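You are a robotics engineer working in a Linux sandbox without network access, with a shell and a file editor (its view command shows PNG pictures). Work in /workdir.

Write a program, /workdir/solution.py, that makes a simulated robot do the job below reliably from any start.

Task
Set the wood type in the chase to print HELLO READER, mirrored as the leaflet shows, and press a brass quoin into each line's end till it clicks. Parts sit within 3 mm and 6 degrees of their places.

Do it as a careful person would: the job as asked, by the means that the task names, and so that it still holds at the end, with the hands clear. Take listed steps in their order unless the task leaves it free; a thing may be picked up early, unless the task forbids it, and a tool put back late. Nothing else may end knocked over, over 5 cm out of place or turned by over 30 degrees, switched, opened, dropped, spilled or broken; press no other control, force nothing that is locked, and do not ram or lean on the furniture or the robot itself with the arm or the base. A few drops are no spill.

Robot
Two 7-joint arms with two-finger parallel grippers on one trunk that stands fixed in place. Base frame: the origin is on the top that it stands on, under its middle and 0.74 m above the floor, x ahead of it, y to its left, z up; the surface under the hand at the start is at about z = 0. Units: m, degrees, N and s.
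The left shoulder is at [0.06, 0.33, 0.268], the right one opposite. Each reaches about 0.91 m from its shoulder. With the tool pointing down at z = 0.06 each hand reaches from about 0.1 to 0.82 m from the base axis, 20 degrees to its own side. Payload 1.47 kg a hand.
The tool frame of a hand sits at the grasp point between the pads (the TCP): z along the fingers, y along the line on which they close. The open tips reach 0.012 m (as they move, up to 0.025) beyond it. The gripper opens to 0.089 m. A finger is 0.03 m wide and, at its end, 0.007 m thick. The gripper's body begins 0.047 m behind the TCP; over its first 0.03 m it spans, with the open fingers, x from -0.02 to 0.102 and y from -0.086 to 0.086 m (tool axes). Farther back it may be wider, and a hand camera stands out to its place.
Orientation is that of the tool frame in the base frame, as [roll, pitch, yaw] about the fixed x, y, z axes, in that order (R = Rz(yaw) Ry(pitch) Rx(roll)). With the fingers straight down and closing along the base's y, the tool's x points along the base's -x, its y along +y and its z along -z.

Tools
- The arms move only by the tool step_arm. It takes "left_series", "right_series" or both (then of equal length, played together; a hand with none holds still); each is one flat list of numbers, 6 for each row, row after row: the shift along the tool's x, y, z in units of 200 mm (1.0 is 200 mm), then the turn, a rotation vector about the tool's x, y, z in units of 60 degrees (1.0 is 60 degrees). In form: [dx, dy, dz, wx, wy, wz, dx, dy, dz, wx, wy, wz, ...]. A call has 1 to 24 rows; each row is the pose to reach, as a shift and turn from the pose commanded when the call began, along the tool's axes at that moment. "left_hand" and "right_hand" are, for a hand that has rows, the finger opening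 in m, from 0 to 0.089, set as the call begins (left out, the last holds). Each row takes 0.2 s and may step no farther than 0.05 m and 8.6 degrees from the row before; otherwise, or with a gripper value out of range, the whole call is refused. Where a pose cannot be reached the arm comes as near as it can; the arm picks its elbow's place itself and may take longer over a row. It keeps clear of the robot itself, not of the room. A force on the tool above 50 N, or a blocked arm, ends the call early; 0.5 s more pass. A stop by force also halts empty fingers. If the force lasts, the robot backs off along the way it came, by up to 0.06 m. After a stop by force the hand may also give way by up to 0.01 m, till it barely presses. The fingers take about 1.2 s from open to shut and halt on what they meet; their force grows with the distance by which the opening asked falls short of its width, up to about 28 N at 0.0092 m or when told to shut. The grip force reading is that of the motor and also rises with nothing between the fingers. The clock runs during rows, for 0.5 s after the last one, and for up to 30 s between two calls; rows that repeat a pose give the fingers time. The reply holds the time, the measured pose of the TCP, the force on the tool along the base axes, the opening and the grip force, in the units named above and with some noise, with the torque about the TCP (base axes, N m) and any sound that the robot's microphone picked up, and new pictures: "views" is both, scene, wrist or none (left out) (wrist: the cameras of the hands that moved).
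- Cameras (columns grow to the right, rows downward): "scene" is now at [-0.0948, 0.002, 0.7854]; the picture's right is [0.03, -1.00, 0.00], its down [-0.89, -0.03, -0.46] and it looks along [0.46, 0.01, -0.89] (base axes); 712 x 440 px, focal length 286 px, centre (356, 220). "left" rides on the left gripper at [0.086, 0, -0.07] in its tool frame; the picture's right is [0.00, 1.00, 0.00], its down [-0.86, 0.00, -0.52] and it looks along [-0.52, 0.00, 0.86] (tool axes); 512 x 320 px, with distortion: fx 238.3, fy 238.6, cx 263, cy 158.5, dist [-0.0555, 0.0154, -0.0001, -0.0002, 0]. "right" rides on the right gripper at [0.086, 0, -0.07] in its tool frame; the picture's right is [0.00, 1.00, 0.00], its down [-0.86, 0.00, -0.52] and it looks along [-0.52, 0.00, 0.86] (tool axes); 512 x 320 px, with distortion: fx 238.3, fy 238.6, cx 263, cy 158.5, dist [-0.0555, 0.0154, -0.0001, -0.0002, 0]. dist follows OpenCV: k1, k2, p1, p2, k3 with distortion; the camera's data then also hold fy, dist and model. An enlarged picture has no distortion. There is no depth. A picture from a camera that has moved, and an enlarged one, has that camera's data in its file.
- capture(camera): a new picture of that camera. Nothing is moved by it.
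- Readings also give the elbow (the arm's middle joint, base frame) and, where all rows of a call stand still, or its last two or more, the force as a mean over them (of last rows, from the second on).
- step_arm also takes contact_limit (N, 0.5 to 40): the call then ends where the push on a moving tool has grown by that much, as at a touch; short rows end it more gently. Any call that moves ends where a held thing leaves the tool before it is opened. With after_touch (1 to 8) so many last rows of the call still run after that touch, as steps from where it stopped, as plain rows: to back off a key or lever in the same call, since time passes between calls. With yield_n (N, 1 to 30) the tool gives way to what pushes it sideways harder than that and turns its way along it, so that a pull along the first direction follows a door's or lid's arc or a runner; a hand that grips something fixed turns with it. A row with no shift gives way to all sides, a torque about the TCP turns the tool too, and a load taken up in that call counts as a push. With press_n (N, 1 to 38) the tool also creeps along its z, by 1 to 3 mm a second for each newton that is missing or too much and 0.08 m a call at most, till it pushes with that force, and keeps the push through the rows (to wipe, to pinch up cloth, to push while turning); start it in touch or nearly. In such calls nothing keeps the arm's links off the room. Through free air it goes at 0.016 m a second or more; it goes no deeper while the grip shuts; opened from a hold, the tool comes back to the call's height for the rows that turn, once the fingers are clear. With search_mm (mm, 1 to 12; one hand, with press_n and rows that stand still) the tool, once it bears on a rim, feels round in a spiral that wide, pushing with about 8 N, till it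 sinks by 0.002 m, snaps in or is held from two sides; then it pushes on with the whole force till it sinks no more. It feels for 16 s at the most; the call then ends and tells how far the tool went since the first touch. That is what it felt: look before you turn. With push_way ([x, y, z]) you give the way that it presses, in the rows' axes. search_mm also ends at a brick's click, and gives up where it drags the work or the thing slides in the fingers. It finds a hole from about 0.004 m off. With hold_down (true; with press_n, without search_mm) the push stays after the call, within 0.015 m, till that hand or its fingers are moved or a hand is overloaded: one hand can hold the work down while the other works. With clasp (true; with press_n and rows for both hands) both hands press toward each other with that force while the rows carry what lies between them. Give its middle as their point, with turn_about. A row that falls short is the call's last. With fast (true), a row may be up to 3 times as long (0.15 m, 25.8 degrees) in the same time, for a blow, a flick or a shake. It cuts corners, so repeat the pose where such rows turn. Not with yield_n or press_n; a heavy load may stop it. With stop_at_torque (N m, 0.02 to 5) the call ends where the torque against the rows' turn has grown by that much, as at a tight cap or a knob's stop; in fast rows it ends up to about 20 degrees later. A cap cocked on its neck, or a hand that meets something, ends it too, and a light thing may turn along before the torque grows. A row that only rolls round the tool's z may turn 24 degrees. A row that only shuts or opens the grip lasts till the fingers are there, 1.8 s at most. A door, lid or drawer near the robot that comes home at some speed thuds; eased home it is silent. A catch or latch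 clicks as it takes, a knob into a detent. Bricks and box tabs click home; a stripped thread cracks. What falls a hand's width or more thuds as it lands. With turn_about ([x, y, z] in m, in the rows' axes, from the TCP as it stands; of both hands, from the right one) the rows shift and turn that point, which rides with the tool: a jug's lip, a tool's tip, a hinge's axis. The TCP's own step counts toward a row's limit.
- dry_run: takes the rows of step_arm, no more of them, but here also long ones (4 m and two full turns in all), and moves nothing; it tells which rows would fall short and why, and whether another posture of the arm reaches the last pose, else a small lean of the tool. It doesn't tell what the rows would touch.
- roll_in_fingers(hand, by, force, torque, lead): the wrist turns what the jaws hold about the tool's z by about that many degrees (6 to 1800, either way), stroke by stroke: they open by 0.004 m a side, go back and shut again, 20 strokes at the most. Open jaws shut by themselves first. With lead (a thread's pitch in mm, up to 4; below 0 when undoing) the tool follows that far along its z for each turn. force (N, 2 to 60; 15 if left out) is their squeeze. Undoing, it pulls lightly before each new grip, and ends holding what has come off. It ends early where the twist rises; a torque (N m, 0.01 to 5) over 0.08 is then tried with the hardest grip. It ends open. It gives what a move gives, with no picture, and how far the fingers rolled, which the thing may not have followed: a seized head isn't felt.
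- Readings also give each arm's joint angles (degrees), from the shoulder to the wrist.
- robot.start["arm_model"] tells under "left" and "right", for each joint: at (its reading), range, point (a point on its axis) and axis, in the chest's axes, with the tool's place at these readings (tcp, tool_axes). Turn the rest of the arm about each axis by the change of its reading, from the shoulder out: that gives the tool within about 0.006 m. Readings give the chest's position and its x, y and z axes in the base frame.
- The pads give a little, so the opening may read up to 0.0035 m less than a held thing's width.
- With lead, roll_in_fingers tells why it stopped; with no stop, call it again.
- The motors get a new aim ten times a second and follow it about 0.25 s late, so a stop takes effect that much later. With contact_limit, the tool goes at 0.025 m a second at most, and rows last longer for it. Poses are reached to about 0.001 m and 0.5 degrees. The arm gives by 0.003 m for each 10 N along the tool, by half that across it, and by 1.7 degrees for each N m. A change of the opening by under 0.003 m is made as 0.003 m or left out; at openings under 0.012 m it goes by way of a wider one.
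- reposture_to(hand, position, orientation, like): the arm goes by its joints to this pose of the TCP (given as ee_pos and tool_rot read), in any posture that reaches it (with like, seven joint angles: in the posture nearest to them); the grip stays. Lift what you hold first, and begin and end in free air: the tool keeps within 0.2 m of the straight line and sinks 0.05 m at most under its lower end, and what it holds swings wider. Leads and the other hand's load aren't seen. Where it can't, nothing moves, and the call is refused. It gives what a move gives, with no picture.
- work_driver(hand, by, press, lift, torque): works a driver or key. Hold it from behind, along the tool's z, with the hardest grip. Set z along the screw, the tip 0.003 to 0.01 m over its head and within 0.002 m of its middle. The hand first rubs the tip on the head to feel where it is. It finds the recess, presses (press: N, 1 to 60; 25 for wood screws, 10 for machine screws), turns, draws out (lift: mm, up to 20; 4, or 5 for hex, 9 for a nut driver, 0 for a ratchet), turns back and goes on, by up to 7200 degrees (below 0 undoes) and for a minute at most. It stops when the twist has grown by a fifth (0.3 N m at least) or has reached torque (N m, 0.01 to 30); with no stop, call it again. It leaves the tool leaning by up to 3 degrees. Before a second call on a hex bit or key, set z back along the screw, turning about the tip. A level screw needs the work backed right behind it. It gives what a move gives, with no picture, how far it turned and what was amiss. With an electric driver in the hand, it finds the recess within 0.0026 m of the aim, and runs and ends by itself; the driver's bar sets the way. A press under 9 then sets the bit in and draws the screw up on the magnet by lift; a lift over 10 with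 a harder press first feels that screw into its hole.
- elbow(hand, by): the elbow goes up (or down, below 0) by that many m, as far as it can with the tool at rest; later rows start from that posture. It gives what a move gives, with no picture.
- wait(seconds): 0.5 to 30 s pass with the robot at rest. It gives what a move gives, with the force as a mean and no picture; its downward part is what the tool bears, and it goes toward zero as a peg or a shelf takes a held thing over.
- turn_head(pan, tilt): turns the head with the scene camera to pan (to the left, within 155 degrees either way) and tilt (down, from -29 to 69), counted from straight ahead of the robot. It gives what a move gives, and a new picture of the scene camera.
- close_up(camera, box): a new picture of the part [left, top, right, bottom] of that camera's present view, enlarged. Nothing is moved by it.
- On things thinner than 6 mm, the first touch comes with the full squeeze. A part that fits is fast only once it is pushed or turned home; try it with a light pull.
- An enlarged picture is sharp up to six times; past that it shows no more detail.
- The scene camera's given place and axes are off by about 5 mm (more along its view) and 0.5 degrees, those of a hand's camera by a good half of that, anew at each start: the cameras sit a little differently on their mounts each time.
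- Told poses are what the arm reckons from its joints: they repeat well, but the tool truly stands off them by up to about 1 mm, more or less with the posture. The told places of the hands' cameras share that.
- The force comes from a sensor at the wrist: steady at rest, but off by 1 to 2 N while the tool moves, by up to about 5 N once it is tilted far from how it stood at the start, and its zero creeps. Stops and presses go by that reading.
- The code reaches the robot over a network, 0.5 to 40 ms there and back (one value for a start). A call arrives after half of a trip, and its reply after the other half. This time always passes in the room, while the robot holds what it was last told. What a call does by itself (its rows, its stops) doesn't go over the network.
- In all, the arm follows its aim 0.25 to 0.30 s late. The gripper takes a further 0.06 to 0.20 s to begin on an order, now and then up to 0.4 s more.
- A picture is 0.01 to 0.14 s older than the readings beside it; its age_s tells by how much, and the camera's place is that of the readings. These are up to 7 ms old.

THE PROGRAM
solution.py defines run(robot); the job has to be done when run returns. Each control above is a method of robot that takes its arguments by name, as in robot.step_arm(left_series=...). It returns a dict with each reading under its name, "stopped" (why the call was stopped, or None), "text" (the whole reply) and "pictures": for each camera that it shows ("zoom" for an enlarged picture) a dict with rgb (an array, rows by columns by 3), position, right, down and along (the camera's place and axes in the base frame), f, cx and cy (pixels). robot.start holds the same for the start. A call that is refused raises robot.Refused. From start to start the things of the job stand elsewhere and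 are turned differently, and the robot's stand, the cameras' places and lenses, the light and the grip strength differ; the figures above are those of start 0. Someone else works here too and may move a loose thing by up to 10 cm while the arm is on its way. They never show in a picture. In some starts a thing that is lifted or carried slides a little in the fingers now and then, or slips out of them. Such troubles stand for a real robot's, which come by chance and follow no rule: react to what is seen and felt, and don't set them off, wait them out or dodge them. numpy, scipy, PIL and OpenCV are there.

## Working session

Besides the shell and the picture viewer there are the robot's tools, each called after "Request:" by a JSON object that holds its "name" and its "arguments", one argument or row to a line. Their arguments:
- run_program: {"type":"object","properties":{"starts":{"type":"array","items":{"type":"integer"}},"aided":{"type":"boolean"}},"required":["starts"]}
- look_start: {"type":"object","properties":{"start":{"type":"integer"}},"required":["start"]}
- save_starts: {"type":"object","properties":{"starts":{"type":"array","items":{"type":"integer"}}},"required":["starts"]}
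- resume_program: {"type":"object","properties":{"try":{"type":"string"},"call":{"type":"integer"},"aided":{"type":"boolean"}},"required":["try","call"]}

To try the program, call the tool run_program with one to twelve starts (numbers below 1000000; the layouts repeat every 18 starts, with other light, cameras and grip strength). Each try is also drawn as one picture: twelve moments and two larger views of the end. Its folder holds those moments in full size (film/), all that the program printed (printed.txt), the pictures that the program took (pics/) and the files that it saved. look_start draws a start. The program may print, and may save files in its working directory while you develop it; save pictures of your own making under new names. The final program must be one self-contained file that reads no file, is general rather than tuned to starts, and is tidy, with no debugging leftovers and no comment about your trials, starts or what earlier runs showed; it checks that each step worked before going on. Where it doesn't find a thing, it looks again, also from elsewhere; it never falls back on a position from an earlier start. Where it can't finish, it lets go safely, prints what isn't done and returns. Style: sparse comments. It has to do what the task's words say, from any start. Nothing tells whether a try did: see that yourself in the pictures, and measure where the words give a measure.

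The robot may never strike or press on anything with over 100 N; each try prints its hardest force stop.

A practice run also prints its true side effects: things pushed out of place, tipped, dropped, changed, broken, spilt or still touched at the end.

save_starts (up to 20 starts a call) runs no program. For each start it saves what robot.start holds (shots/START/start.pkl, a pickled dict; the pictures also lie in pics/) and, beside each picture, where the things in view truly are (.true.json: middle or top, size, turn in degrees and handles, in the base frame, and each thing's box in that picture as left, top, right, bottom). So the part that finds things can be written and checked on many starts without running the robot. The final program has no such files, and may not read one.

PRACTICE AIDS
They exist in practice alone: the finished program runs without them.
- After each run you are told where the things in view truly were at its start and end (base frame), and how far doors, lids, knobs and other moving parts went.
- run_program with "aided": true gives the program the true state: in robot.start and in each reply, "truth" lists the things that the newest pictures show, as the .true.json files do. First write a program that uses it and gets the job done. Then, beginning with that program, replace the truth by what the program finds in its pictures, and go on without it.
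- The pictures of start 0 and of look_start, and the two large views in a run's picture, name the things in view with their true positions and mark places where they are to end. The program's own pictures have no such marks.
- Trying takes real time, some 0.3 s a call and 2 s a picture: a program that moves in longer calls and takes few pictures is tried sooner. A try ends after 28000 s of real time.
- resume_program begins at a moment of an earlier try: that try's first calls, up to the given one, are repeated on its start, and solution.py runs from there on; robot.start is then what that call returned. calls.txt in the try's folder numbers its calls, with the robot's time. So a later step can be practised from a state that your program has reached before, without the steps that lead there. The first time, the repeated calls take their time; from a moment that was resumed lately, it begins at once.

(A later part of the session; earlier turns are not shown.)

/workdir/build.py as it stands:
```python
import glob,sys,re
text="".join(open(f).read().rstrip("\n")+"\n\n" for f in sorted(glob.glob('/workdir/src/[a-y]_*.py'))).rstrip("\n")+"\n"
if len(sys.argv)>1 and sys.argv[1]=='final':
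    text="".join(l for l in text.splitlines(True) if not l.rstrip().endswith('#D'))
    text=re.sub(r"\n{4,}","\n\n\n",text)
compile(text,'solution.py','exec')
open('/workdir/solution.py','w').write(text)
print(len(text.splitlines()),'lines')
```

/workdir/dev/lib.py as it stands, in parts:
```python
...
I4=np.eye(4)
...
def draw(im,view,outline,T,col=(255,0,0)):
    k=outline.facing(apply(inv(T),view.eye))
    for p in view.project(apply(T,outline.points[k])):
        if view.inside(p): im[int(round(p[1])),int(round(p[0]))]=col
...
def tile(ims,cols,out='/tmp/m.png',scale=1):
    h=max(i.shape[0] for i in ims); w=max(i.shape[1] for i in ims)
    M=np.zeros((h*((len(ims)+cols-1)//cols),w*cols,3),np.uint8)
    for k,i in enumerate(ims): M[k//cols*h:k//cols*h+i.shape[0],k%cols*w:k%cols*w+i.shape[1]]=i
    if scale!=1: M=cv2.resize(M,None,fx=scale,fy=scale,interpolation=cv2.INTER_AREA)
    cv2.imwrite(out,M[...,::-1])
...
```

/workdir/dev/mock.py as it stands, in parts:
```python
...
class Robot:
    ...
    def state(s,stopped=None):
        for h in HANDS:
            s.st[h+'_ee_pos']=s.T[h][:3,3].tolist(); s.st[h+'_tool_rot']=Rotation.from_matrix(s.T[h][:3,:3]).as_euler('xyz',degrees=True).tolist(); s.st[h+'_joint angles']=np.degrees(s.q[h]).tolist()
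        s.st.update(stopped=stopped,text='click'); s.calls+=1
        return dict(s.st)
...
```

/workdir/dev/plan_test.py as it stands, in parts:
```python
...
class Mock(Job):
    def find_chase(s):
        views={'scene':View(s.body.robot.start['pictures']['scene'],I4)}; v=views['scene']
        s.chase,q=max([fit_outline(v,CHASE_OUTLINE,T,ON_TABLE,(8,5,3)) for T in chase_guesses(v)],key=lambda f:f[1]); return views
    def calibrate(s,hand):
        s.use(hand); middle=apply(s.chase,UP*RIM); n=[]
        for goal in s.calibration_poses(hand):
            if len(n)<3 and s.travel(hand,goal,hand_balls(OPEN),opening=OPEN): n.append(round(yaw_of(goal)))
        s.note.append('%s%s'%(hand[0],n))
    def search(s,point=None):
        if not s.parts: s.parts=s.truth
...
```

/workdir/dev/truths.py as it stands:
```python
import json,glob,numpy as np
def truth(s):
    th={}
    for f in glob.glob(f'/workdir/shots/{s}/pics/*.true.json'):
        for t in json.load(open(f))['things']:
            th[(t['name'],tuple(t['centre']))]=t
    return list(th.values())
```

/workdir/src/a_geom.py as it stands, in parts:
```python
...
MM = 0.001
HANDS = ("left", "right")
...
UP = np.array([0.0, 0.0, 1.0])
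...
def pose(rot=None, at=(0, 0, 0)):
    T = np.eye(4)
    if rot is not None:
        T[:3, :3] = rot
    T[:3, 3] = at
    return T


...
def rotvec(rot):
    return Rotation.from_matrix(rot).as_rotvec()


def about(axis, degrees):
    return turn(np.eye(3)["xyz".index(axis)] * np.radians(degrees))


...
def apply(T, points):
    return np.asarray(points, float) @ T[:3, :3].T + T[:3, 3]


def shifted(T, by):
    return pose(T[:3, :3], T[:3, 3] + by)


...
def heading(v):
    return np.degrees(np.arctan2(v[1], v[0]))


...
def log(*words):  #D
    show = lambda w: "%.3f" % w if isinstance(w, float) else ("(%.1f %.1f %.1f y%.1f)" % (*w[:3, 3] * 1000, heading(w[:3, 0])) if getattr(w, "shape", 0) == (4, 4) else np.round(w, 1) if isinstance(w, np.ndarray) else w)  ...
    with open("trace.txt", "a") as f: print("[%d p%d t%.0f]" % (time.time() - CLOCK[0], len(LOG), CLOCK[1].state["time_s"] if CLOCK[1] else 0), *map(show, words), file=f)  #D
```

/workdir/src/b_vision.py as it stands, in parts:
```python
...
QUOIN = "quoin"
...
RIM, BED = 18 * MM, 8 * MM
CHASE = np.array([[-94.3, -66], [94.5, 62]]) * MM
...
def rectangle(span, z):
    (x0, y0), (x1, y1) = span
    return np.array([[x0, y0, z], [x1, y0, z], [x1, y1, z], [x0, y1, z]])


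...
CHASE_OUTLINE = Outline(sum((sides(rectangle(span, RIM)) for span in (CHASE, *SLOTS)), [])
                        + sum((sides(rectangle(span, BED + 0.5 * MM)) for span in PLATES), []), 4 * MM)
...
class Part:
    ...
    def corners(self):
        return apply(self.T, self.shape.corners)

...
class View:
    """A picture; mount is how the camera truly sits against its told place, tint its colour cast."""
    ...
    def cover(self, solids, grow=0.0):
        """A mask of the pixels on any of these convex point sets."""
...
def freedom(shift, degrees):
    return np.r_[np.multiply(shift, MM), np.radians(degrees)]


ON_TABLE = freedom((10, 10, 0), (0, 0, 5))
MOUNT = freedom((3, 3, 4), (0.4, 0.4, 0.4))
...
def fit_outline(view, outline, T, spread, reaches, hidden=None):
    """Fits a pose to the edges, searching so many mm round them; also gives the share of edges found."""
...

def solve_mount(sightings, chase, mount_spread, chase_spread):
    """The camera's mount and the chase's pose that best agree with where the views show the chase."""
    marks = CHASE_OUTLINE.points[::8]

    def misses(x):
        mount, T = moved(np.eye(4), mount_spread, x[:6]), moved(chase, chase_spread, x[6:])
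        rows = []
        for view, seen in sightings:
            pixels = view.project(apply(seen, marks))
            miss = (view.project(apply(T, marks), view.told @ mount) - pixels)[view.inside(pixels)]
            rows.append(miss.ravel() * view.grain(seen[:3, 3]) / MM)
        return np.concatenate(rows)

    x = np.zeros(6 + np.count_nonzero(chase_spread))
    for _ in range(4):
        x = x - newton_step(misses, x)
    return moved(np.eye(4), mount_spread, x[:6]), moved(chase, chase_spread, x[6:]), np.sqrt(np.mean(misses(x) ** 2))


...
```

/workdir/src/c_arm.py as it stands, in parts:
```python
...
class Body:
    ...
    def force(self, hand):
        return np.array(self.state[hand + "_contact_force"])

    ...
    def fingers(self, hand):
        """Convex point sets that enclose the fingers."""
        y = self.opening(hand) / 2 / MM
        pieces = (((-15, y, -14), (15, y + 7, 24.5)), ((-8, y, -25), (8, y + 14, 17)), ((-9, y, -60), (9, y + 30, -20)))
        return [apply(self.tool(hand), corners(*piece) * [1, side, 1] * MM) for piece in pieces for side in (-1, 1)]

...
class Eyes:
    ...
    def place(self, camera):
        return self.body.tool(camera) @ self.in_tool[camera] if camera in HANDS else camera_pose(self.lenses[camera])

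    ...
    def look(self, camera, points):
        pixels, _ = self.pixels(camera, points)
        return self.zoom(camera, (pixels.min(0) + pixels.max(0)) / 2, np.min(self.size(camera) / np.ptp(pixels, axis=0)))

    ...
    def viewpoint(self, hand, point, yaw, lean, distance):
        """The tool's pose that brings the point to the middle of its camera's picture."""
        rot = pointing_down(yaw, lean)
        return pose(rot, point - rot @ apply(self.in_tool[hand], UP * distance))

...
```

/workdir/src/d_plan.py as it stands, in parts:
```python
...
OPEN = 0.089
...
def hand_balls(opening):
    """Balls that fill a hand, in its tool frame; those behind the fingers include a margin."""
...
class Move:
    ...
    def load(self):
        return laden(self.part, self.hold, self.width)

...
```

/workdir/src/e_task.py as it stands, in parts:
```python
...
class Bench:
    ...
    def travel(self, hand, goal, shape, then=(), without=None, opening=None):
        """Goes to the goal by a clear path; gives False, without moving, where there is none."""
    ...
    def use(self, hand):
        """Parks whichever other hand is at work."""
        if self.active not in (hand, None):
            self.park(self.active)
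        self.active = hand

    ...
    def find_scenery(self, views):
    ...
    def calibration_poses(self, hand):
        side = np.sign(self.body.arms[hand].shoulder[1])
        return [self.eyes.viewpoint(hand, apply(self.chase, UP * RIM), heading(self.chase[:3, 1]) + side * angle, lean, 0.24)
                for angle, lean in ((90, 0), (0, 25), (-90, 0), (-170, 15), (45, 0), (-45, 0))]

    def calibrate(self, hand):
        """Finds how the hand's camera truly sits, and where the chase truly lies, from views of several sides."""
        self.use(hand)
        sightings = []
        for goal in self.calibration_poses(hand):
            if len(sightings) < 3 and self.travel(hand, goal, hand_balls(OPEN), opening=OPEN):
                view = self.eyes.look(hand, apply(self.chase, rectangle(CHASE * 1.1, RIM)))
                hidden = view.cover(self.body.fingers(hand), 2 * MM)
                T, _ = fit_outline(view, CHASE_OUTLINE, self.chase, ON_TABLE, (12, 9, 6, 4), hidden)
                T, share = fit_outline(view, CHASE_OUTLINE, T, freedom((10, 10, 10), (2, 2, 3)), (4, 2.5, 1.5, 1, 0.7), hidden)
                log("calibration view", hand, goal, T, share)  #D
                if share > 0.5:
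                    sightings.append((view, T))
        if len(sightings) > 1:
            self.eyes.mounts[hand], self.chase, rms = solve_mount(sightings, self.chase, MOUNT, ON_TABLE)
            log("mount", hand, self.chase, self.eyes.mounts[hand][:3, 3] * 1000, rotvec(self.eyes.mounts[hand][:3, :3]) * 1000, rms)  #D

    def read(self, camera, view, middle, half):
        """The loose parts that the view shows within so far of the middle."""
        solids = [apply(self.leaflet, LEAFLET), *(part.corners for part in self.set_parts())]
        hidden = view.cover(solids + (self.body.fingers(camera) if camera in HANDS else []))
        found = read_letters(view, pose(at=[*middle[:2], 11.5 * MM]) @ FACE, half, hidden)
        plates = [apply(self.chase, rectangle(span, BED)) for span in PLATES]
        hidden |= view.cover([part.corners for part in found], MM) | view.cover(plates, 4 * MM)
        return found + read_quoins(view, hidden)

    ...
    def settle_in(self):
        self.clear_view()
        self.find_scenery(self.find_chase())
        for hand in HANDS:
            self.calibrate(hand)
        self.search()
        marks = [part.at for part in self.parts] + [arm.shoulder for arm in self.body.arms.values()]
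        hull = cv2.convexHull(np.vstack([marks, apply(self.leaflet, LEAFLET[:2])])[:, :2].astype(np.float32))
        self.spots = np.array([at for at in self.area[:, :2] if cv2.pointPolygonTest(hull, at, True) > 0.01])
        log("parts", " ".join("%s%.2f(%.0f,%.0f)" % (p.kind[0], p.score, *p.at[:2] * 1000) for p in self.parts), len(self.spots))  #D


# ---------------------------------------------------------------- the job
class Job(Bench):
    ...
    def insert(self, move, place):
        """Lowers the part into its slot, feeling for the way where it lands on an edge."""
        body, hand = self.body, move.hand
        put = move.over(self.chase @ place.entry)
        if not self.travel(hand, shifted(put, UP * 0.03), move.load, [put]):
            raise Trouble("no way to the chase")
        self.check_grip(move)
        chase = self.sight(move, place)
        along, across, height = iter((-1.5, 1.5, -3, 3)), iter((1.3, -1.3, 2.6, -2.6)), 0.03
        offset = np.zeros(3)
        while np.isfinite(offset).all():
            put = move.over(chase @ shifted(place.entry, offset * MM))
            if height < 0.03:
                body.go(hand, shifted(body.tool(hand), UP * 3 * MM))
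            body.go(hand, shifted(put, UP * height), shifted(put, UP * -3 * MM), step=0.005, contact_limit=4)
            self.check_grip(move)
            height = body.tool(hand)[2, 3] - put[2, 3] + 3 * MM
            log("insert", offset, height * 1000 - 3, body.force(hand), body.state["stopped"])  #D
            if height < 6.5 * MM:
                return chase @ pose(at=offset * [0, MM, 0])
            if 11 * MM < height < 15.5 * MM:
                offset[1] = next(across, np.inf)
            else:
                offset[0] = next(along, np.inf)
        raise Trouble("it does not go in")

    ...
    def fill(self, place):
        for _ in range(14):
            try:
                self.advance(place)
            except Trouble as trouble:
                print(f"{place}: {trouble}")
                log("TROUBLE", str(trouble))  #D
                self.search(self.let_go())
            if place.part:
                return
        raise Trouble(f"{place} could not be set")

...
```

```bash
cd /workdir/runs/012_start0 && head -75 trace.txt | cut -c1-220
```

```text
[6 p0 t10]   travel l 26 [  8. -32.   9.  81.   1. 119.  16.] [-0. -0. -0. -0.  0. -0.  0.] 
[10 p0 t17]   travel r 26 [ 32. -31.  -1.  80.  -8. 120.  28.] [-1. -0.  0.  0.  0. -0. -0.] 
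[15 p4 t17] chase scene [0.8, 0.21, 0.33, 0.2] (313.2 13.8 0.0 y-89.4) 0.708
[23 p4 t17] leaflet (36.0 175.0 0.0 y-2.0) 1.0476564
[24 p4 t17] clutter scene (413.0 -460.5 0.0 y90.0) [ 67.5  39.  190. ]
[24 p4 t17] clutter scene (317.9 -634.4 0.0 y4.1) [ 30.9  59.  190. ]
[24 p4 t17] clutter scene (279.5 -429.0 0.0 y90.0) [90.  49.5 28. ]
[24 p4 t17] clutter scene (321.5 -717.0 0.0 y90.0) [27.  34.5 28. ]
[24 p4 t17] clutter left (291.5 -411.0 0.0 y90.0) [78.  49.5 28. ]
[24 p4 t17] clutter right (407.0 -457.5 0.0 y90.0) [ 64.5  30.  190. ]
[24 p4 t17] clutter right (293.0 -630.0 0.0 y90.0) [ 54.  30. 190.]
[24 p4 t17] clutter right (281.0 -429.0 0.0 y0.0) [48. 90. 28.]
[24 p4 t17] clutter right (291.5 -708.0 0.0 y90.0) [27.  34.5 28. ]
[31 p4 t31]   travel l 14 [-21. -30.  65. 142.  33.  57. 112.] [-1. -0.  1. -0.  0.  0. -0.] 
[31 p5 t31] calibration view left (313.2 52.7 153.2 y90.6) (318.3 10.7 -1.0 y-89.8) 0.679
[33 p5 t35]   travel l 14 [  2. -31.  62. 151.   9.  33.  56.] [ 0. -0.  0.  0.  0. -0.  0.] 
[34 p6 t35] calibration view left (291.3 13.2 156.9 y0.6) (321.3 20.8 -0.3 y-89.8) 0.841
[36 p6 t39]   travel l 14 [ 21.  -1.  33. 131.   0.  50. -35.] [ 0.  0. -0. -0.  0. -0. -0.] 
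[37 p7 t39] calibration view left (313.1 -25.0 153.2 y-89.4) (319.7 17.5 -1.5 y-89.6) 0.793
[37 p7 t39] mount left (320.0 15.8 0.0 y-87.0) [-3.8 -2.2 -2.2] [ -4.3  24.3 -45.6] 2.290
[40 p7 t43]   travel l 14 [ -3. -32.  12.  80.   6. 120.  12.] [-0. -0.  0.  0.  0. -0. -0.] 
[43 p7 t47]   travel r 13 [ 12.  -9.  37. 138.   7.  49. 132.] [ 1.  0. -1. -0. -0.  0. -0.] 
[43 p8 t47] calibration view right (321.8 -23.4 152.6 y-87.0) (320.2 22.4 -1.4 y-90.2) 0.776
[45 p8 t51]   travel r 14 [ 22. -14.  41. 146. -23.  34.  78.] [-0. -0.  0.  0.  1. -0. -0.] 
[46 p9 t51] calibration view right (298.7 14.4 156.6 y3.0) (318.6 21.4 -1.9 y-90.3) 0.849
[49 p9 t54]   travel r 14 [ 38.   4.  19. 125.  -1.  51. -36.] [ 1. -0. -1.  0. -0. -0.  0.] 
[49 p10 t54] calibration view right (318.2 55.0 152.6 y93.0) (318.8 18.7 -1.7 y-90.3) 0.861
[49 p10 t54] mount right (319.4 20.6 0.0 y-90.3) [ 1.2  1.2 -2.1] [ 7.3 -1.5 -0.7] 0.152
[52 p10 t58]   travel r 14 [ 13. -31.   7.  81.  -1. 119.  19.] [-1.  0.  0. -0.  0. -0. -1.] 
[53 p11 t58] scan scene B0.95(247,176) R0.93(229,112) P0.97(379,236) q0.84(425,62)
[54 p12 t58] scan scene D0.94(175,91) O0.96(157,271) B0.96(247,176) R0.94(228,111)
[55 p13 t58] scan scene R0.97(353,-304) L0.98(204,-125) E0.96(438,7) E0.97(364,-149) F0.98(252,-268) E0.98(350,-248) q0.84(299,-149)
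[56 p14 t58] scan scene A0.97(177,-48) L0.97(204,-125) F0.98(252,-268)
[57 p15 t58] scan left H0.99(415,183) B0.98(260,179) L0.98(295,381) R0.98(244,112) P0.99(391,246) q0.90(446,71)
[57 p16 t58] scan left O0.98(165,271) B0.97(260,179) R0.97(244,112) D0.97(190,89)
[58 p17 t58] scan left R0.98(390,-307) E0.98(462,16) F0.99(285,-276) E0.99(395,-147) E0.98(385,-250) q0.88(446,71) q0.80(327,-151)
[59 p18 t58] scan left A0.99(199,-53) F0.98(285,-276) L0.99(230,-131)
[60 p19 t58] scan right P0.98(393,245) B0.98(259,185) L0.97(305,385) E0.95(449,12) H0.97(413,181) q0.83(437,68)
[61 p20 t58] scan right D0.98(184,99) L0.97(305,385) B0.97(259,185) O0.98(169,282) R0.98(239,120)
[62 p21 t58] scan right R0.97(358,-302) F0.98(257,-265) E0.96(373,-146) E0.96(357,-246) q0.72(306,-146)
[63 p22 t58] scan right A0.98(185,-42) F0.98(257,-265) L0.98(211,-120)
[63 p22 t58] parts q0.84(425,62) E0.96(438,7) E0.97(364,-149) E0.98(350,-248) q0.84(299,-149) H0.99(415,183) B0.98(260,179) L0.98(295,381) P0.99(391,246) q0.90(446,71) R0.98(390,-307) E0.98(462,16) F0.99(285,-276) E0.99(
[63 p22 t58] MOVE the H of HELLO left direct (418.3 186.4 36.5 y41.0) lean 0 0.042 [-5.  0. 25.]
[65 p22 t67]   travel l 14 [-21.  -2.  43. 145.   2.  37.  61.] [-2. -0.  2. -0.  0. -0.  0.] 
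[66 p23 t67] hover H0.973(411.3,183.8,11.5) P0.980(387.8,246.5,11.5)
[66 p23 t67]   off 3.332 0.211 12.000
[69 p23 t71] grip 30.000 24.500 [ 0.4 -0.2  0.8]
[73 p23 t75]   travel l 9 [  3.  17.  48. 131. -20.  40. 155.] [ 0. -0. -0.  0.  1. -0. -0.] 
[74 p24 t75] held [ 1.7 -0.1  0. ] 4.712 0.541
[74 p24 t75] slot [-3.2 -1.  -0.3] 0.870 -0.940
[76 p24 t77] insert [0. 0. 0.] 10.100 [ 0.2 -0.1  1.1] stopped in row 7 (left hand): the force on the tool changed by as much as was asked; the commanded pose now lies on the row's line, as far along as the tool got
[78 p24 t79] insert [0.  1.3 0. ] 9.700 [ 0.1 -0.1  0.7] stopped in row 4 (left hand): the force on the tool changed by as much as was asked; the commanded pose now lies on the row's line, as far along as the tool got
[81 p24 t81] insert [ 0.  -1.3  0. ] 9.800 [-0.1  0.1  0.9] stopped in row 4 (left hand): the force on the tool changed by as much as was asked; the commanded pose now lies on the row's line, as far along as the tool got
[83 p24 t83] insert [0.  2.6 0. ] 9.900 [0.3 0.1 1.3] stopped in row 4 (left hand): the force on the tool changed by as much as was asked; the commanded pose now lies on the row's line, as far along as the tool got
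[86 p24 t85] insert [ 0.  -2.6  0. ] 9.800 [0.3 0.1 1.1] stopped in row 4 (left hand): the force on the tool changed by as much as was asked; the commanded pose now lies on the row's line, as far along as the tool got
[86 p24 t85] TROUBLE it does not go in
[91 p24 t90]   travel l 14 [ -6. -11.  38. 156.  12.  33.  32.] [-3. -0.  3. -0.  2.  0. -2.] 
[94 p24 t92] set down (342.2 163.5 11.6 y-168.9) 0.100 [0.8 0.3 0.9]
[96 p24 t95] MOVE the H of HELLO left direct (347.0 164.5 36.5 y11.1) lean -0 0.042 [-5.  0. 25.]
[97 p24 t96]   travel l 1 [ -5. -14.  36. 155.  14.  37.  31.] [ 0. -0.  0.  0.  0. -0. -0.] 
[98 p25 t96] hover H0.947(342.2,163.4,11.5)
[98 p25 t96]   off 0.152 2.837 12.000
[101 p25 t100] grip 30.000 25.200 [0.4 0.2 0.6]
[107 p25 t105]   travel l 13 [  3.  16.  48. 131. -19.  39. 154.] [ 0.  1. -0. -0. -0.  0.  0.] 
[107 p26 t105] held [2. 0. 0.] 2.498 0.565
[107 p26 t105] slot [-3.1 -1.1 -0.5] 0.813 -1.071
[110 p26 t107] insert [0. 0. 0.] 9.000 [-0.2  0.3  1. ] stopped in row 7 (left hand): the force on the tool changed by as much as was asked; the commanded pose now lies on the row's line, as far along as the tool got
[112 p26 t109] insert [0.  1.3 0. ] 8.900 [0.4 0.6 0.9] stopped in row 4 (left hand): the force on the tool changed by as much as was asked; the commanded pose now lies on the row's line, as far along as the tool got
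[114 p26 t111] insert [ 0.  -1.3  0. ] 8.700 [0.3 0.1 1.2] stopped in row 4 (left hand): the force on the tool changed by as much as was asked; the commanded pose now lies on the row's line, as far along as the tool got
[117 p26 t113] insert [0.  2.6 0. ] 8.800 [0.2 0.2 0.7] stopped in row 4 (left hand): the force on the tool changed by as much as was asked; the commanded pose now lies on the row's line, as far along as the tool got
[119 p26 t115] insert [ 0.  -2.6  0. ] 8.900 [0.3 0.1 0.1] stopped in row 4 (left hand): the force on the tool changed by as much as was asked; the commanded pose now lies on the row's line, as far along as the tool got
[119 p26 t115] TROUBLE it does not go in
[125 p26 t120]   travel l 18 [ -8. -11.  40. 156.  13.  33.   5.] [ 0. -0.  0.  0.  1. -0. -0.] 
[128 p26 t123] set down (341.6 163.6 10.3 y164.2) -1.200 [-0.2 -0.1  0.7]
[130 p26 t126] MOVE the H of HELLO left direct (346.4 162.3 36.5 y-15.8) lean 0 0.042 [-5.  0. 25.]
```

```bash
cd /workdir && python - <<'E'
p='/workdir/src/b_vision.py'; s=open(p).read()
s=s.replace('''def solve_mount(''','''def fit_chase(view, guess, hidden):
    """The chase's pose in a close view, searched for up to some 15 mm round the guess."""
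    fits = [fit_outline(view, CHASE_OUTLINE, shifted(guess, [x * MM, y * MM, 0]), ON_TABLE, (6, 4, 2.5), hidden)
            for x, y in itertools.product((0, -9, 9), repeat=2)]
    T = max(fits, key=lambda fit: fit[1])[0]
    return fit_outline(view, CHASE_OUTLINE, T, freedom((10, 10, 10), (2, 2, 3)), (4, 2.5, 1.5, 1, 0.7), hidden)


def solve_mount(''')
open(p,'w').write(s)
p='/workdir/src/e_task.py'; s=open(p).read()
a=s.index("        sightings = []\n        for goal in self.calibration_poses"); b=s.index("    def read(self")
s=s[:a]+'''        sightings = []
        for goal in self.calibration_poses(hand):
            if not self.travel(hand, goal, hand_balls(OPEN), opening=OPEN):
                continue
            view = self.eyes.look(hand, apply(self.chase, rectangle(CHASE * 1.1, RIM)))
            T, share = fit_chase(view, self.chase, view.cover(self.body.fingers(hand), 2 * MM))
            log("calibration view", hand, goal, T, share)  #D
            if share > 0.5:
                sightings.append((view, T))
            for three in itertools.combinations(sightings, 3):
                mount, chase, rms = solve_mount(three, self.chase, MOUNT, ON_TABLE)
                log("mount", hand, chase, mount[:3, 3] * 1000, rotvec(mount[:3, :3]) * 1000, rms)  #D
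                if rms < 0.7:
                    self.eyes.mounts[hand], self.chase = mount, chase
                    return

'''+s[b:]
open(p,'w').write(s)
E
cat >> dev/lib.py <<'E'
def load_log(run):
    L=pickle.load(open(glob.glob(f'/workdir/runs/{run}*/log.pkl')[0],'rb'))
    return L
def view_of(l,mount=None):
    pic=dict(l['view'],rgb=cv2.imdecode(l['view']['rgb'],1)); return View(pic,l['mount'] if mount is None else mount,l['tint'])
def fingers_of(l,o):
    y=o/2/MM; pieces=(((-15,y,-14),(15,y+7,24.5)),((-8,y,-25),(8,y+14,17)),((-9,y,-60),(9,y+30,-20)))
    return [apply(l['tool'],corners(*p)*[1,s,1]*MM) for p in pieces for s in (-1,1)]
E
cd dev && python - <<'E'
from lib import *
L=load_log('012_start0'); C=pose(about('z',-89.4),[0.3132,0.0138,0]); ims=[]
for idx in ((4,5,6),(7,8,9)):
    S=[]
    for i in idx:
        v=view_of(L[i],I4); hid=v.cover(fingers_of(L[i],0.089),0.002); t=time.time(); T,q=fit_chase(v,C,hid); print(i,T[:3,3]*1000,heading(T[:3,0]),q,time.time()-t); S.append((v,T))
        im=v.rgb.astype(np.uint8); im[hid]//=2; draw(im,v,CHASE_OUTLINE,T); ims.append(im)
    m,c,r=solve_mount(S,C,MOUNT,ON_TABLE); print(c[:3,3]*1000,heading(c[:3,0]),m[:3,3]*1000,rotvec(m[:3,:3])*1000,r)
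tile(ims,3,scale=0.8)
E
```

```text
4 [318.2   22.33  -0.65] -89.74423838100446 0.8578089710986236 0.35309600830078125
5 [321.25  20.76  -0.36] -89.76208788053012 0.8432885493056268 0.357698917388916
6 [319.66  17.53  -1.47] -89.56705255910728 0.7930798233583229 0.3519895076751709
[318.81  19.83   0.  ] -89.6889228675401 [1.14 3.81 0.43] [ 4.83 -1.43 -0.97] 0.2314023472994095
7 [320.16  22.37  -1.35] -90.19896238012082 0.7759517684658436 0.35442543029785156
8 [318.63  21.37  -1.91] -90.31466561860977 0.8491475533089556 0.36562395095825195
9 [318.76  18.65  -1.73] -90.27978735563154 0.861194628016262 0.36624622344970703
[319.45  20.58   0.  ] -90.27716044975232 [ 1.2   1.18 -2.06] [ 7.32 -1.58 -0.43] 0.14962178983478874
```

View /tmp/m.png

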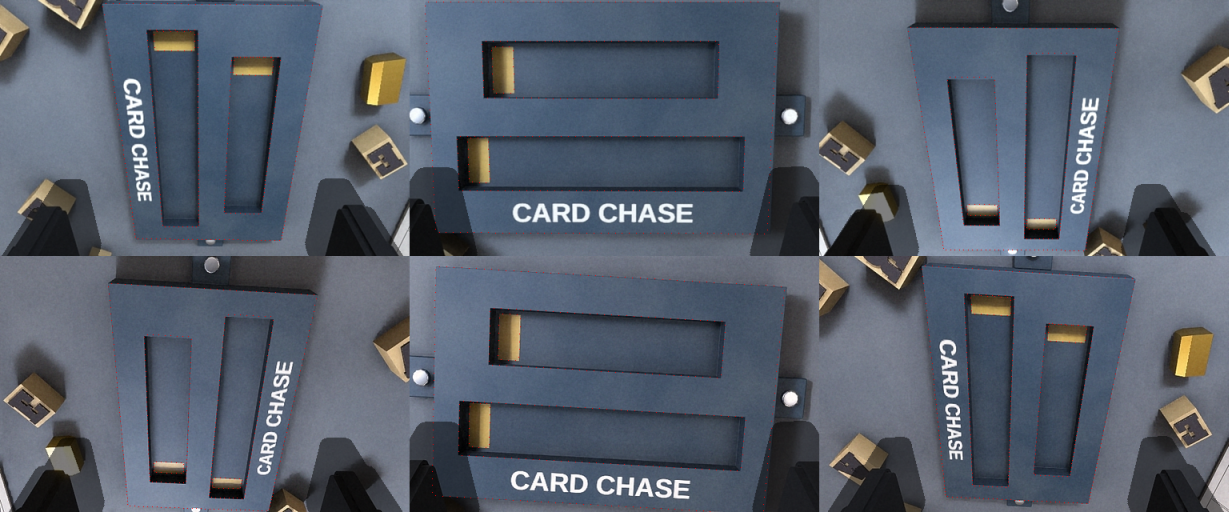

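```bash
cd /workdir && python - <<'E'
p='/workdir/src/e_task.py'; s=open(p).read()
s=s.replace('''        return [self.eyes.viewpoint(hand, apply(self.chase, UP * RIM), heading(self.chase[:3, 1]) + side * angle, lean, 0.24)
                for angle, lean in ((90, 0), (0, 25), (-90, 0), (-170, 15), (45, 0), (-45, 0))]
''','''        return [self.eyes.viewpoint(hand, apply(self.chase, UP * RIM), heading(self.chase[:3, 1]) + side * angle, *rest)
                for angle, *rest in ((90, 0, 0.19), (0, 25, 0.3), (-90, 0, 0.19), (-170, 15, 0.22), (45, 0, 0.22), (-45, 0, 0.22))]
''')
s=s.replace('''        self.find_scenery(self.find_chase())
        for hand in HANDS:
            self.calibrate(hand)
''','''        self.find_scenery(self.find_chase())
        for hand in HANDS:
            self.calibrate(hand)
        self.use(None)
        view = self.eyes.look("scene", apply(self.chase, rectangle(CHASE * 1.3, RIM)))
        T, share = fit_chase(view, self.chase, None)
        if share > 0.5:
            self.eyes.mounts["scene"] = solve_mount([(view, T)], self.chase, 2 * MOUNT, np.zeros(6))[0]
        log("scene mount", T, share, self.eyes.mounts["scene"][:3, 3] * 1000, rotvec(self.eyes.mounts["scene"][:3, :3]) * 1000)  #D
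''')
s=s.replace('''            if 11 * MM < height < 15.5 * MM:
                offset[1] = next(across, np.inf)
''','''            if 11 * MM < height < 15.5 * MM:
                offset[:2] = offset[0] - (place.kind != QUOIN), next(across, np.inf)
''')
s=s.replace('iter((1.3, -1.3, 2.6, -2.6))','iter((1.3, -1.3, 2.6, -2.6, 0))')
s=s.replace('body.force(hand), body.state["stopped"])  #D','body.force(hand), bool(body.state["stopped"]))  #D')
s=s.replace("for _ in range(14):\n            try:","for _ in range(10):\n            try:")
open(p,'w').write(s)
p='/workdir/dev/plan_test.py'; s=open(p).read()
s=s.replace("    def search(s,point=None):","    def settle_in(s):\n        s.eyes.look=lambda *a: View(s.body.robot.start['pictures']['scene'],I4); Job.settle_in(s)\n    def search(s,point=None):")
open(p,'w').write(s)
E
python build.py
```

```text
1597 lines
```

Request:
{"name": "run_program", "arguments": {
  "starts": [0]
}}

```text
start 0: the program ran to its end; ended at 566 s after 411 calls; force stops 0; side effects: none; picture: runs/013_start0/film.png
truly, at the start (base frame, m): letter h block middle [0.407, 0.181, 0.012], turned -142.0 degrees; letter e block middle [0.352, -0.245, 0.012], turned 98.0 degrees; letter l block middle [0.298, 0.385, 0.012], turned 156.0 degrees; letter l block middle [0.206, -0.12, 0.012], turned 155.0 degrees; letter o block middle [0.162, 0.282, 0.012], turned -114.0 degrees; letter r block middle [0.355, -0.302, 0.012], turned 122.0 degrees; letter e block middle [0.444, 0.013, 0.012], turned 42.0 degrees; letter a block middle [0.18, -0.042, 0.012], turned -135.0 degrees; letter d block middle [0.178, 0.1, 0.012], turned 46.0 degrees; letter e block middle [0.368, -0.145, 0.012], turned -106.0 degrees; letter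 r block middle [0.233, 0.12, 0.012], turned 54.0 degrees; brass quoin middle [0.432, 0.068, 0.008], turned -172.0 degrees; brass quoin middle [0.302, -0.145, 0.008], turned -95.0 degrees; teal pen blank middle [0.407, -0.42, 0.087], turned -90.0 degrees; pink pen blank middle [0.407, -0.48, 0.087], turned -90.0 degrees; pen blank holder middle [0.408, -0.45, 0.02], turned -90.0 degrees
truly, at the end (base frame, m): letter h block middle [0.344, -0.03, 0.02], turned -90.0 degrees; letter e block middle [0.292, 0.049, 0.02], turned -90.0 degrees; letter l block middle [0.344, 0.033, 0.02], turned -90.0 degrees; letter l block middle [0.344, 0.013, 0.02], turned -90.0 degrees; letter o block middle [0.344, 0.055, 0.02], turned 90.0 degrees; letter r block middle [0.292, 0.071, 0.02], turned -90.0 degrees; letter e block middle [0.344, -0.007, 0.02], turned -90.0 degrees; letter a block middle [0.292, -0.001, 0.02], turned -90.0 degrees; letter d block middle [0.292, 0.026, 0.02], turned -90.0 degrees; letter e block middle [0.292, -0.025, 0.02], turned -90.0 degrees; letter r block middle [0.292, -0.047, 0.02], turned -90.0 degrees; brass quoin middle [0.292, 0.092, 0.018], turned -90.0 degrees; brass quoin middle [0.344, 0.077, 0.019], turned 90.0 degrees
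the quoin of HELLO: stopped on the way: stopped in row 7 (right hand): the held thing left the tool; the commanded pose is now the measured one
the D of READER: it does not go in
the R of READER: stopped on the way: stopped in row 8 (right hand): the held thing left the tool; the commanded pose is now the measured one
the quoin of READER: no way to park
the quoin of READER: stopped on the way: stopped in row 5 (right hand): the held thing left the tool; the commanded pose is now the measured one
the quoin of READER: the fingers met something
the quoin of READER: the fingers met something
Both lines are set and locked.
```

```bash
cd /workdir/runs/013_start0 && grep -v "travel\|clutter" trace.txt | sed 's/^\[[0-9]* /[/' | cut -c1-170 | head -150
```

```text
[p4 t17] chase scene [0.8, 0.22, 0.32, 0.21] (313.2 13.8 0.0 y-89.4) 0.708
[p4 t17] leaflet (36.0 175.0 0.0 y-2.0) 1.0223128
[p5 t32] calibration view left (313.4 26.8 110.4 y90.6) (317.9 23.3 -0.9 y-89.7) 0.856
[p6 t36] calibration view left (297.7 13.2 216.6 y0.6) (322.0 20.7 0.8 y-89.7) 0.764
[p7 t40] calibration view left (312.9 0.8 110.4 y-89.4) (319.6 17.5 -1.6 y-89.6) 0.764
[p7 t40] mount left (318.8 20.2 0.0 y-89.8) [1.3 3.7 0.7] [ 2.7 -2.7  2.7] 0.160
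[p8 t49] calibration view right (318.6 6.9 109.9 y-89.8) (320.3 21.2 -1.6 y-90.2) 0.799
[p9 t53] calibration view right (304.0 19.8 216.2 y0.2) (318.8 21.5 -2.0 y-90.3) 0.811
[p10 t57] calibration view right (319.0 33.5 109.9 y90.2) (318.7 19.1 -1.5 y-90.2) 0.856
[p10 t57] mount right (319.5 20.2 0.0 y-89.9) [ 0.2  1.  -1.8] [ 5.3  3.3 -5.9] 0.142
[p11 t62] scene mount (315.9 14.1 -5.7 y-89.6) 0.828 [-2.1  1.6 -3.7] [ 8.4 -4.4  7. ]
[p12 t62] scan scene B0.95(254,184) R0.94(235,119) H0.97(408,180) P0.97(388,244) q0.88(433,68)
[p13 t62] scan scene B0.96(254,183) D0.95(180,98) R0.94(235,119) O0.96(164,280)
[p14 t62] scan scene R0.97(357,-300) F0.98(255,-263) L0.98(208,-119) E0.97(446,13) E0.98(355,-244) E0.98(370,-144) q0.84(304,-144)
[p15 t62] scan scene A0.97(182,-42) L0.98(208,-120) F0.98(255,-263)
[p16 t62] scan left P0.99(390,245) B0.98(255,185) L0.98(301,385) H0.98(409,181) R0.95(236,120) q0.82(435,68)
[p17 t62] scan left B0.96(256,185) D0.95(181,99) O0.98(165,282) R0.96(236,120)
[p18 t62] scan left E0.99(371,-145) E0.96(447,12) F0.98(256,-265) R0.98(358,-302) E0.98(356,-246) q0.81(435,68) q0.81(305,-145)
[p19 t62] scan left L0.99(209,-120) A0.99(183,-42) F0.98(256,-265)
[p20 t62] scan right B0.98(255,183) P0.97(389,243) E0.97(446,11) L0.97(300,382) H0.97(408,179) q0.83(434,67)
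[p21 t62] scan right O0.98(165,278) B0.98(255,182) D0.98(181,97) R0.98(235,117) L0.97(300,381)
[p22 t62] scan right R0.98(358,-303) F0.98(256,-267) E0.97(371,-146) E0.95(355,-247) q0.76(304,-147)
[p23 t62] scan right A0.98(182,-44) F0.98(256,-267) L0.98(209,-122)
[p23 t62] parts q0.88(433,68) E0.98(355,-244) q0.84(304,-144) P0.99(390,245) L0.98(301,385) H0.98(409,181) O0.98(165,282) E0.99(371,-145) F0.98(256,-265) R0.98(358,-302) 
[p23 t62] MOVE the H of HELLO left direct (413.3 183.9 36.5 y37.7) lean 0 0.042 [-4.9 -0.  25. ]
[p24 t70] hover H0.975(406.7,180.5,11.5) P0.977(386.6,244.4,11.5)
[p24 t70]   off 2.711 0.365 12.000
[p24 t74] grip 30.000 24.200 [ 0.4 -0.2  0.8]
[p25 t78] held [0.2 0.6 0. ] 0.153 0.681
[p25 t78] slot [-0.5 -0.8 -0.5] 0.933 -1.483
[p25 t81] insert [0. 0. 0.] 0.000 [0.1 0.2 1.2] True
[p25 t82] slide [-0.3 -0.3  0.7] [0.4 1.5 0.6] False
[p26 t85] placed the H of HELLO (-0.2 -1.2 0.0 y-0.1) 0.981
[p26 t85] MOVE the E of HELLO left direct (440.9 6.2 36.5 y41.9) lean 0 0.042 [-7.5  0.  25. ]
[p27 t87] hover E0.967(444.7,12.4,11.5) q0.787(431.9,67.8,8.0)
[p27 t87]   off 2.155 0.319 6.742
[p27 t92] grip 30.000 24.200 [ 0.6 -0.2  0.6]
[p28 t98] held [1.2 0.8 0. ] 1.434 0.689
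[p28 t98] slot [-0.  -0.5 -0.3] 0.900 -1.245
[p28 t100] insert [0. 0. 0.] 0.600 [0.1 0.3 1.3] True
[p28 t101] slide [-2.4  0.4  0.8] [-0.1  5.9  1.3] False
[p29 t104] placed the E of HELLO (-1.0 -0.4 0.0 y0.6) 0.941
[p29 t104] MOVE the L of HELLO left direct (216.8 -123.4 36.5 y-25.8) lean 0 0.042 [-8.3 -0.  25. ]
[p30 t108] hover L0.964(206.6,-119.9,11.5)
[p30 t108]   off 2.764 0.207 12.000
[p30 t112] grip 30.000 25.300 [0.1 0.2 0.7]
[p31 t118] held [0.9 0.5 0. ] 0.496 0.569
[p31 t118] slot [-0.  -1.  -0.3] 0.992 -1.467
[p31 t120] insert [0. 0. 0.] 0.100 [0.3 0.6 0.9] True
[p31 t121] slide [-1.5 -0.   1.1] [-0.2  4.4  1.9] False
[p32 t124] placed the L of HELLO (-0.5 -1.1 0.0 y-0.1) 0.988
[p32 t124] MOVE the L of HELLO left direct (308.4 381.3 36.5 y155.7) lean 0 0.042 [-8.3  0.  25. ]
[p33 t127] hover L0.899(299.5,383.6,11.5)
[p33 t127]   off 1.783 0.760 12.000
[p33 t132] grip 30.000 25.700 [ 0.  -0.3  0.2]
[p34 t142] held [ 0.7  0.9 -0. ] 1.201 0.842
[p34 t142] slot [-1.1 -0.4 -0.1] 0.916 -1.267
[p34 t144] insert [0. 0. 0.] 9.200 [0.4 0.5 0.2] True
[p34 t146] insert [-1.   1.3  0. ] 9.800 [-0.2 -0.1  0.6] True
[p34 t148] insert [-2.  -1.3  0. ] 9.700 [-0.2  0.1  0.8] True
[p34 t150] insert [-3.   2.6  0. ] 9.700 [0.  0.  0.6] True
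[p34 t152] insert [-4.  -2.6  0. ] 10.000 [ 0.  -0.2  1.2] True
[p34 t155] insert [-5.  0.  0.] -0.200 [-0.1 -0.2  0.7] True
[p34 t157] slide [-2.1 -0.   0.2] [-0.3  6.8  2.4] False
[p35 t160] placed the L of HELLO (-1.1 -1.1 0.0 y-0.2) 0.972
[p35 t160] MOVE the O of HELLO right staging (169.0 279.9 28.2 y-23.6) lean -10 0.036 [ 0.  -4.3 16.7]
[p36 t171] hover O0.927(162.3,282.0,11.5)
[p36 t171]   off 2.806 0.345 -1.078
[p36 t171] MOVE the O of HELLO right staging (169.9 278.8 28.2 y-23.3) lean -10 0.036 [ 0.  -8.3 16.7]
[p37 t172] hover O0.938(162.2,282.4,11.5)
[p37 t172]   off 0.366 0.508 2.649
[p37 t177] grip 24.300 26.400 [0.4 0.1 0.1]
[p37 t183] set down (342.2 164.4 11.6 y66.6) 0.067 [ 0.1 -0.2  0.5]
[p37 t186] MOVE the O of HELLO right direct (339.9 159.1 36.5 y-113.4) lean -0 0.042 [-5.8 -0.  25. ]
[p38 t195] hover O0.935(342.9,164.9,11.5)
[p38 t195]   off 0.891 0.379 12.000
[p38 t200] grip 30.000 23.700 [ 0.3 -0.2 -0.2]
[p39 t207] held [0.4 1.3 0. ] 4.315 0.601
[p39 t207] slot [ 0.5 -0.2 -0.3] 0.903 -1.532
[p39 t210] insert [0. 0. 0.] 0.400 [0.  0.  0.4] True
[p39 t211] slide [ 0.5 -0.1  1. ] [ 0.1  0.8 -0.3] False
[p40 t214] placed the O of HELLO (0.7 -0.4 0.0 y0.3) 0.972
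[p40 t214] MOVE the quoin of HELLO right staging (304.7 -131.8 29.7 y84.8) lean -20 0.042 [-21.7   0.   12.4]
[p41 t217] hover q0.897(302.3,-147.3,8.0)
[p41 t217]   off 3.357 0.137 3.345
[p41 t221] grip 30.000 26.200 [1.  0.4 0.5]
[p41 t225] TROUBLE stopped on the way: stopped in row 7 (right hand): the held thing left the tool; the commanded pose is now the measured one
[p42 t228] scan right E0.98(371,-145) D0.97(180,99) R0.97(235,119) q0.81(434,68)
[p43 t232] scan scene B0.95(254,184) R0.94(235,119) P0.97(388,244) q0.87(433,68)
[p44 t232] scan scene B0.96(254,183) D0.95(180,98) R0.94(235,119)
[p45 t232] scan scene R0.97(357,-300) F0.98(255,-263) E0.98(355,-244) E0.98(370,-144) q0.84(225,-179)
[p46 t232] scan scene A0.97(182,-42) F0.98(255,-263) q0.84(225,-179)
[p47 t232] scan left P0.99(390,245) B0.98(256,185) R0.96(236,120) q0.80(435,68)
[p48 t232] scan left B0.98(256,185) D0.96(181,99) R0.95(236,120)
[p49 t232] scan left F0.98(256,-265) E0.99(372,-145) R0.98(358,-302) E0.98(356,-246) q0.81(435,68)
[p50 t232] scan left A0.99(183,-42) F0.98(256,-265) q0.87(227,-180)
[p51 t232] scan right B0.97(255,183) P0.97(389,243) R0.98(236,118) q0.83(434,67)
[p52 t232] scan right D0.98(181,97) R0.98(236,118) B0.98(255,183)
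[p53 t232] scan right R0.98(358,-303) F0.97(256,-266) E0.96(356,-246) E0.96(371,-146)
[p54 t232] scan right A0.97(183,-44) F0.98(256,-266) q0.68(226,-181)
[p54 t232] MOVE the quoin of HELLO left staging (230.5 -191.9 29.7 y-71.3) lean -20 0.042 [-21.7   0.   12.4]
[p55 t242] hover q0.759(224.4,-179.8,8.0)
[p55 t242]   off 2.179 0.681 3.345
[p55 t246] grip 30.000 25.100 [ 0.4 -1.2  0. ]
[p55 t255] set down (254.7 -137.3 10.4 y-71.3) -0.410 [-3.   1.6  3. ]
[p55 t257] MOVE the quoin of HELLO left direct (251.5 -127.9 37.5 y-71.3) lean -0 0.042 [-10.    0.   27.5]
[p56 t260] hover q0.702(254.9,-137.0,10.0)
[p56 t260]   off 0.409 0.171 12.000
[p56 t265] grip 30.000 25.400 [-0.3  0.3  0.6]
[p57 t268] held [-0.1  0.6  0. ] 2.627 0.853
[p57 t268] slot [-1.7 -0.4 -0.4] 0.908 -0.990
[p57 t271] insert [0. 0. 0.] 1.100 [-0.5  2.   1.9] True
[p57 t273] press 12 46.700 [-1.9  4.5 10.5] ght_joint angles: [5.5, -31.6, 9.2, 80.6, 2.5, 119.0, 15.0]
right_elbow: [-0.0499, -0.332, 0.5451]
left joints allow a turn about the tool's z of: [120.0, -230.0]
chest position: [-0.0, 0.0001, 0.2682]
chest axes: [[1.0, 0.0, 0.0001], [0.0, 1.0, 0.0], [-0.0001, 0.0, 1.0]]
head pan, tilt: [1.8, 62.7] ['stopped', 'text', 'time_s', 'chest position', 'chest axes', 'head pan, tilt', 'pictures']
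[p57 t274] press 22 45.400 [-5.   7.1 19.9] nt angles: [5.5, -31.6, 9.2, 80.6, 2.5, 119.0, 15.0]
right_elbow: [-0.0499, -0.332, 0.5451]
left joints allow a turn about the tool's z of: [120.0, -230.0]
chest position: [-0.0, 0.0001, 0.2682]
chest axes: [[1.0, 0.0, 0.0002], [0.0, 1.0, 0.0001], [-0.0002, -0.0001, 1.0]]
head pan, tilt: [1.8, 62.7] ['stopped', 'text', 'time_s', 'chest position', 'chest axes', 'head pan, tilt', 'pictures']
[p57 t276] press 30 42.600 [-9.9  7.4 29.3] , -31.6, 9.2, 80.6, 2.5, 119.0, 15.0]
right_elbow: [-0.0499, -0.332, 0.5451]
left joints allow a turn about the tool's z of: [120.0, -270.0]
chest position: [-0.0001, 0.0001, 0.2682]
chest axes: [[1.0, 0.0, 0.0003], [0.0, 1.0, 0.0001], [-0.0003, -0.0001, 1.0]]
head pan, tilt: [1.8, 62.7]
heard: snap ['stopped', 'text', 'time_s', 'chest position', 'chest axes', 'head pan, tilt', 'heard', 'pictures']
[p57 t278] press 37 42.600 [-13.1   9.8  38. ] angles: [5.5, -31.6, 9.2, 80.6, 2.5, 119.0, 15.0]
right_elbow: [-0.0499, -0.332, 0.5451]
left joints allow a turn about the tool's z of: [120.0, -270.0]
chest position: [-0.0001, 0.0001, 0.2682]
chest axes: [[1.0, 0.0, 0.0004], [0.0, 1.0, 0.0001], [-0.0004, -0.0001, 1.0]]
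head pan, tilt: [1.8, 62.7] ['stopped', 'text', 'time_s', 'chest position', 'chest axes', 'head pan, tilt', 'pictures']
[p58 t283] placed the quoin of HELLO (-1.2 -0.1 0.0 y-0.8) 0.297
[p58 t283] MOVE the R of READER left staging (226.0 125.1 30.5 y-36.4) lean 0 0.036 [ 0. 12. 19.]
[p59 t286] hover R0.937(232.9,120.0,11.5) B0.939(252.7,185.3,11.5)
[p59 t286]   off 3.446 0.305 4.135
[p59 t290] grip 23.500 25.600 [-0.2  0.2  0.4]
[p59 t296] set down (342.0 163.9 11.2 y53.5) -0.300 [-0.1 -0.2  1. ]
[p59 t298] MOVE the R of READER left direct (338.3 158.9 36.5 y-126.5) lean 0 0.042 [-6.2  0.  25. ]
[p60 t302] hover R0.949(343.2,163.3,11.5)
[p60 t302]   off 1.357 0.017 12.000
[p60 t306] grip 30.000 26.400 [-0.1  0.   0.4]
[p61 t315] held [1.3 0.3 0. ] 0.738 0.672
[p61 t315] slot [ 0.5 -0.7 -0.4] 0.950 -1.021
[p61 t318] insert [0. 0. 0.] -0.100 [-0.5 -0.2  0.8] True
```

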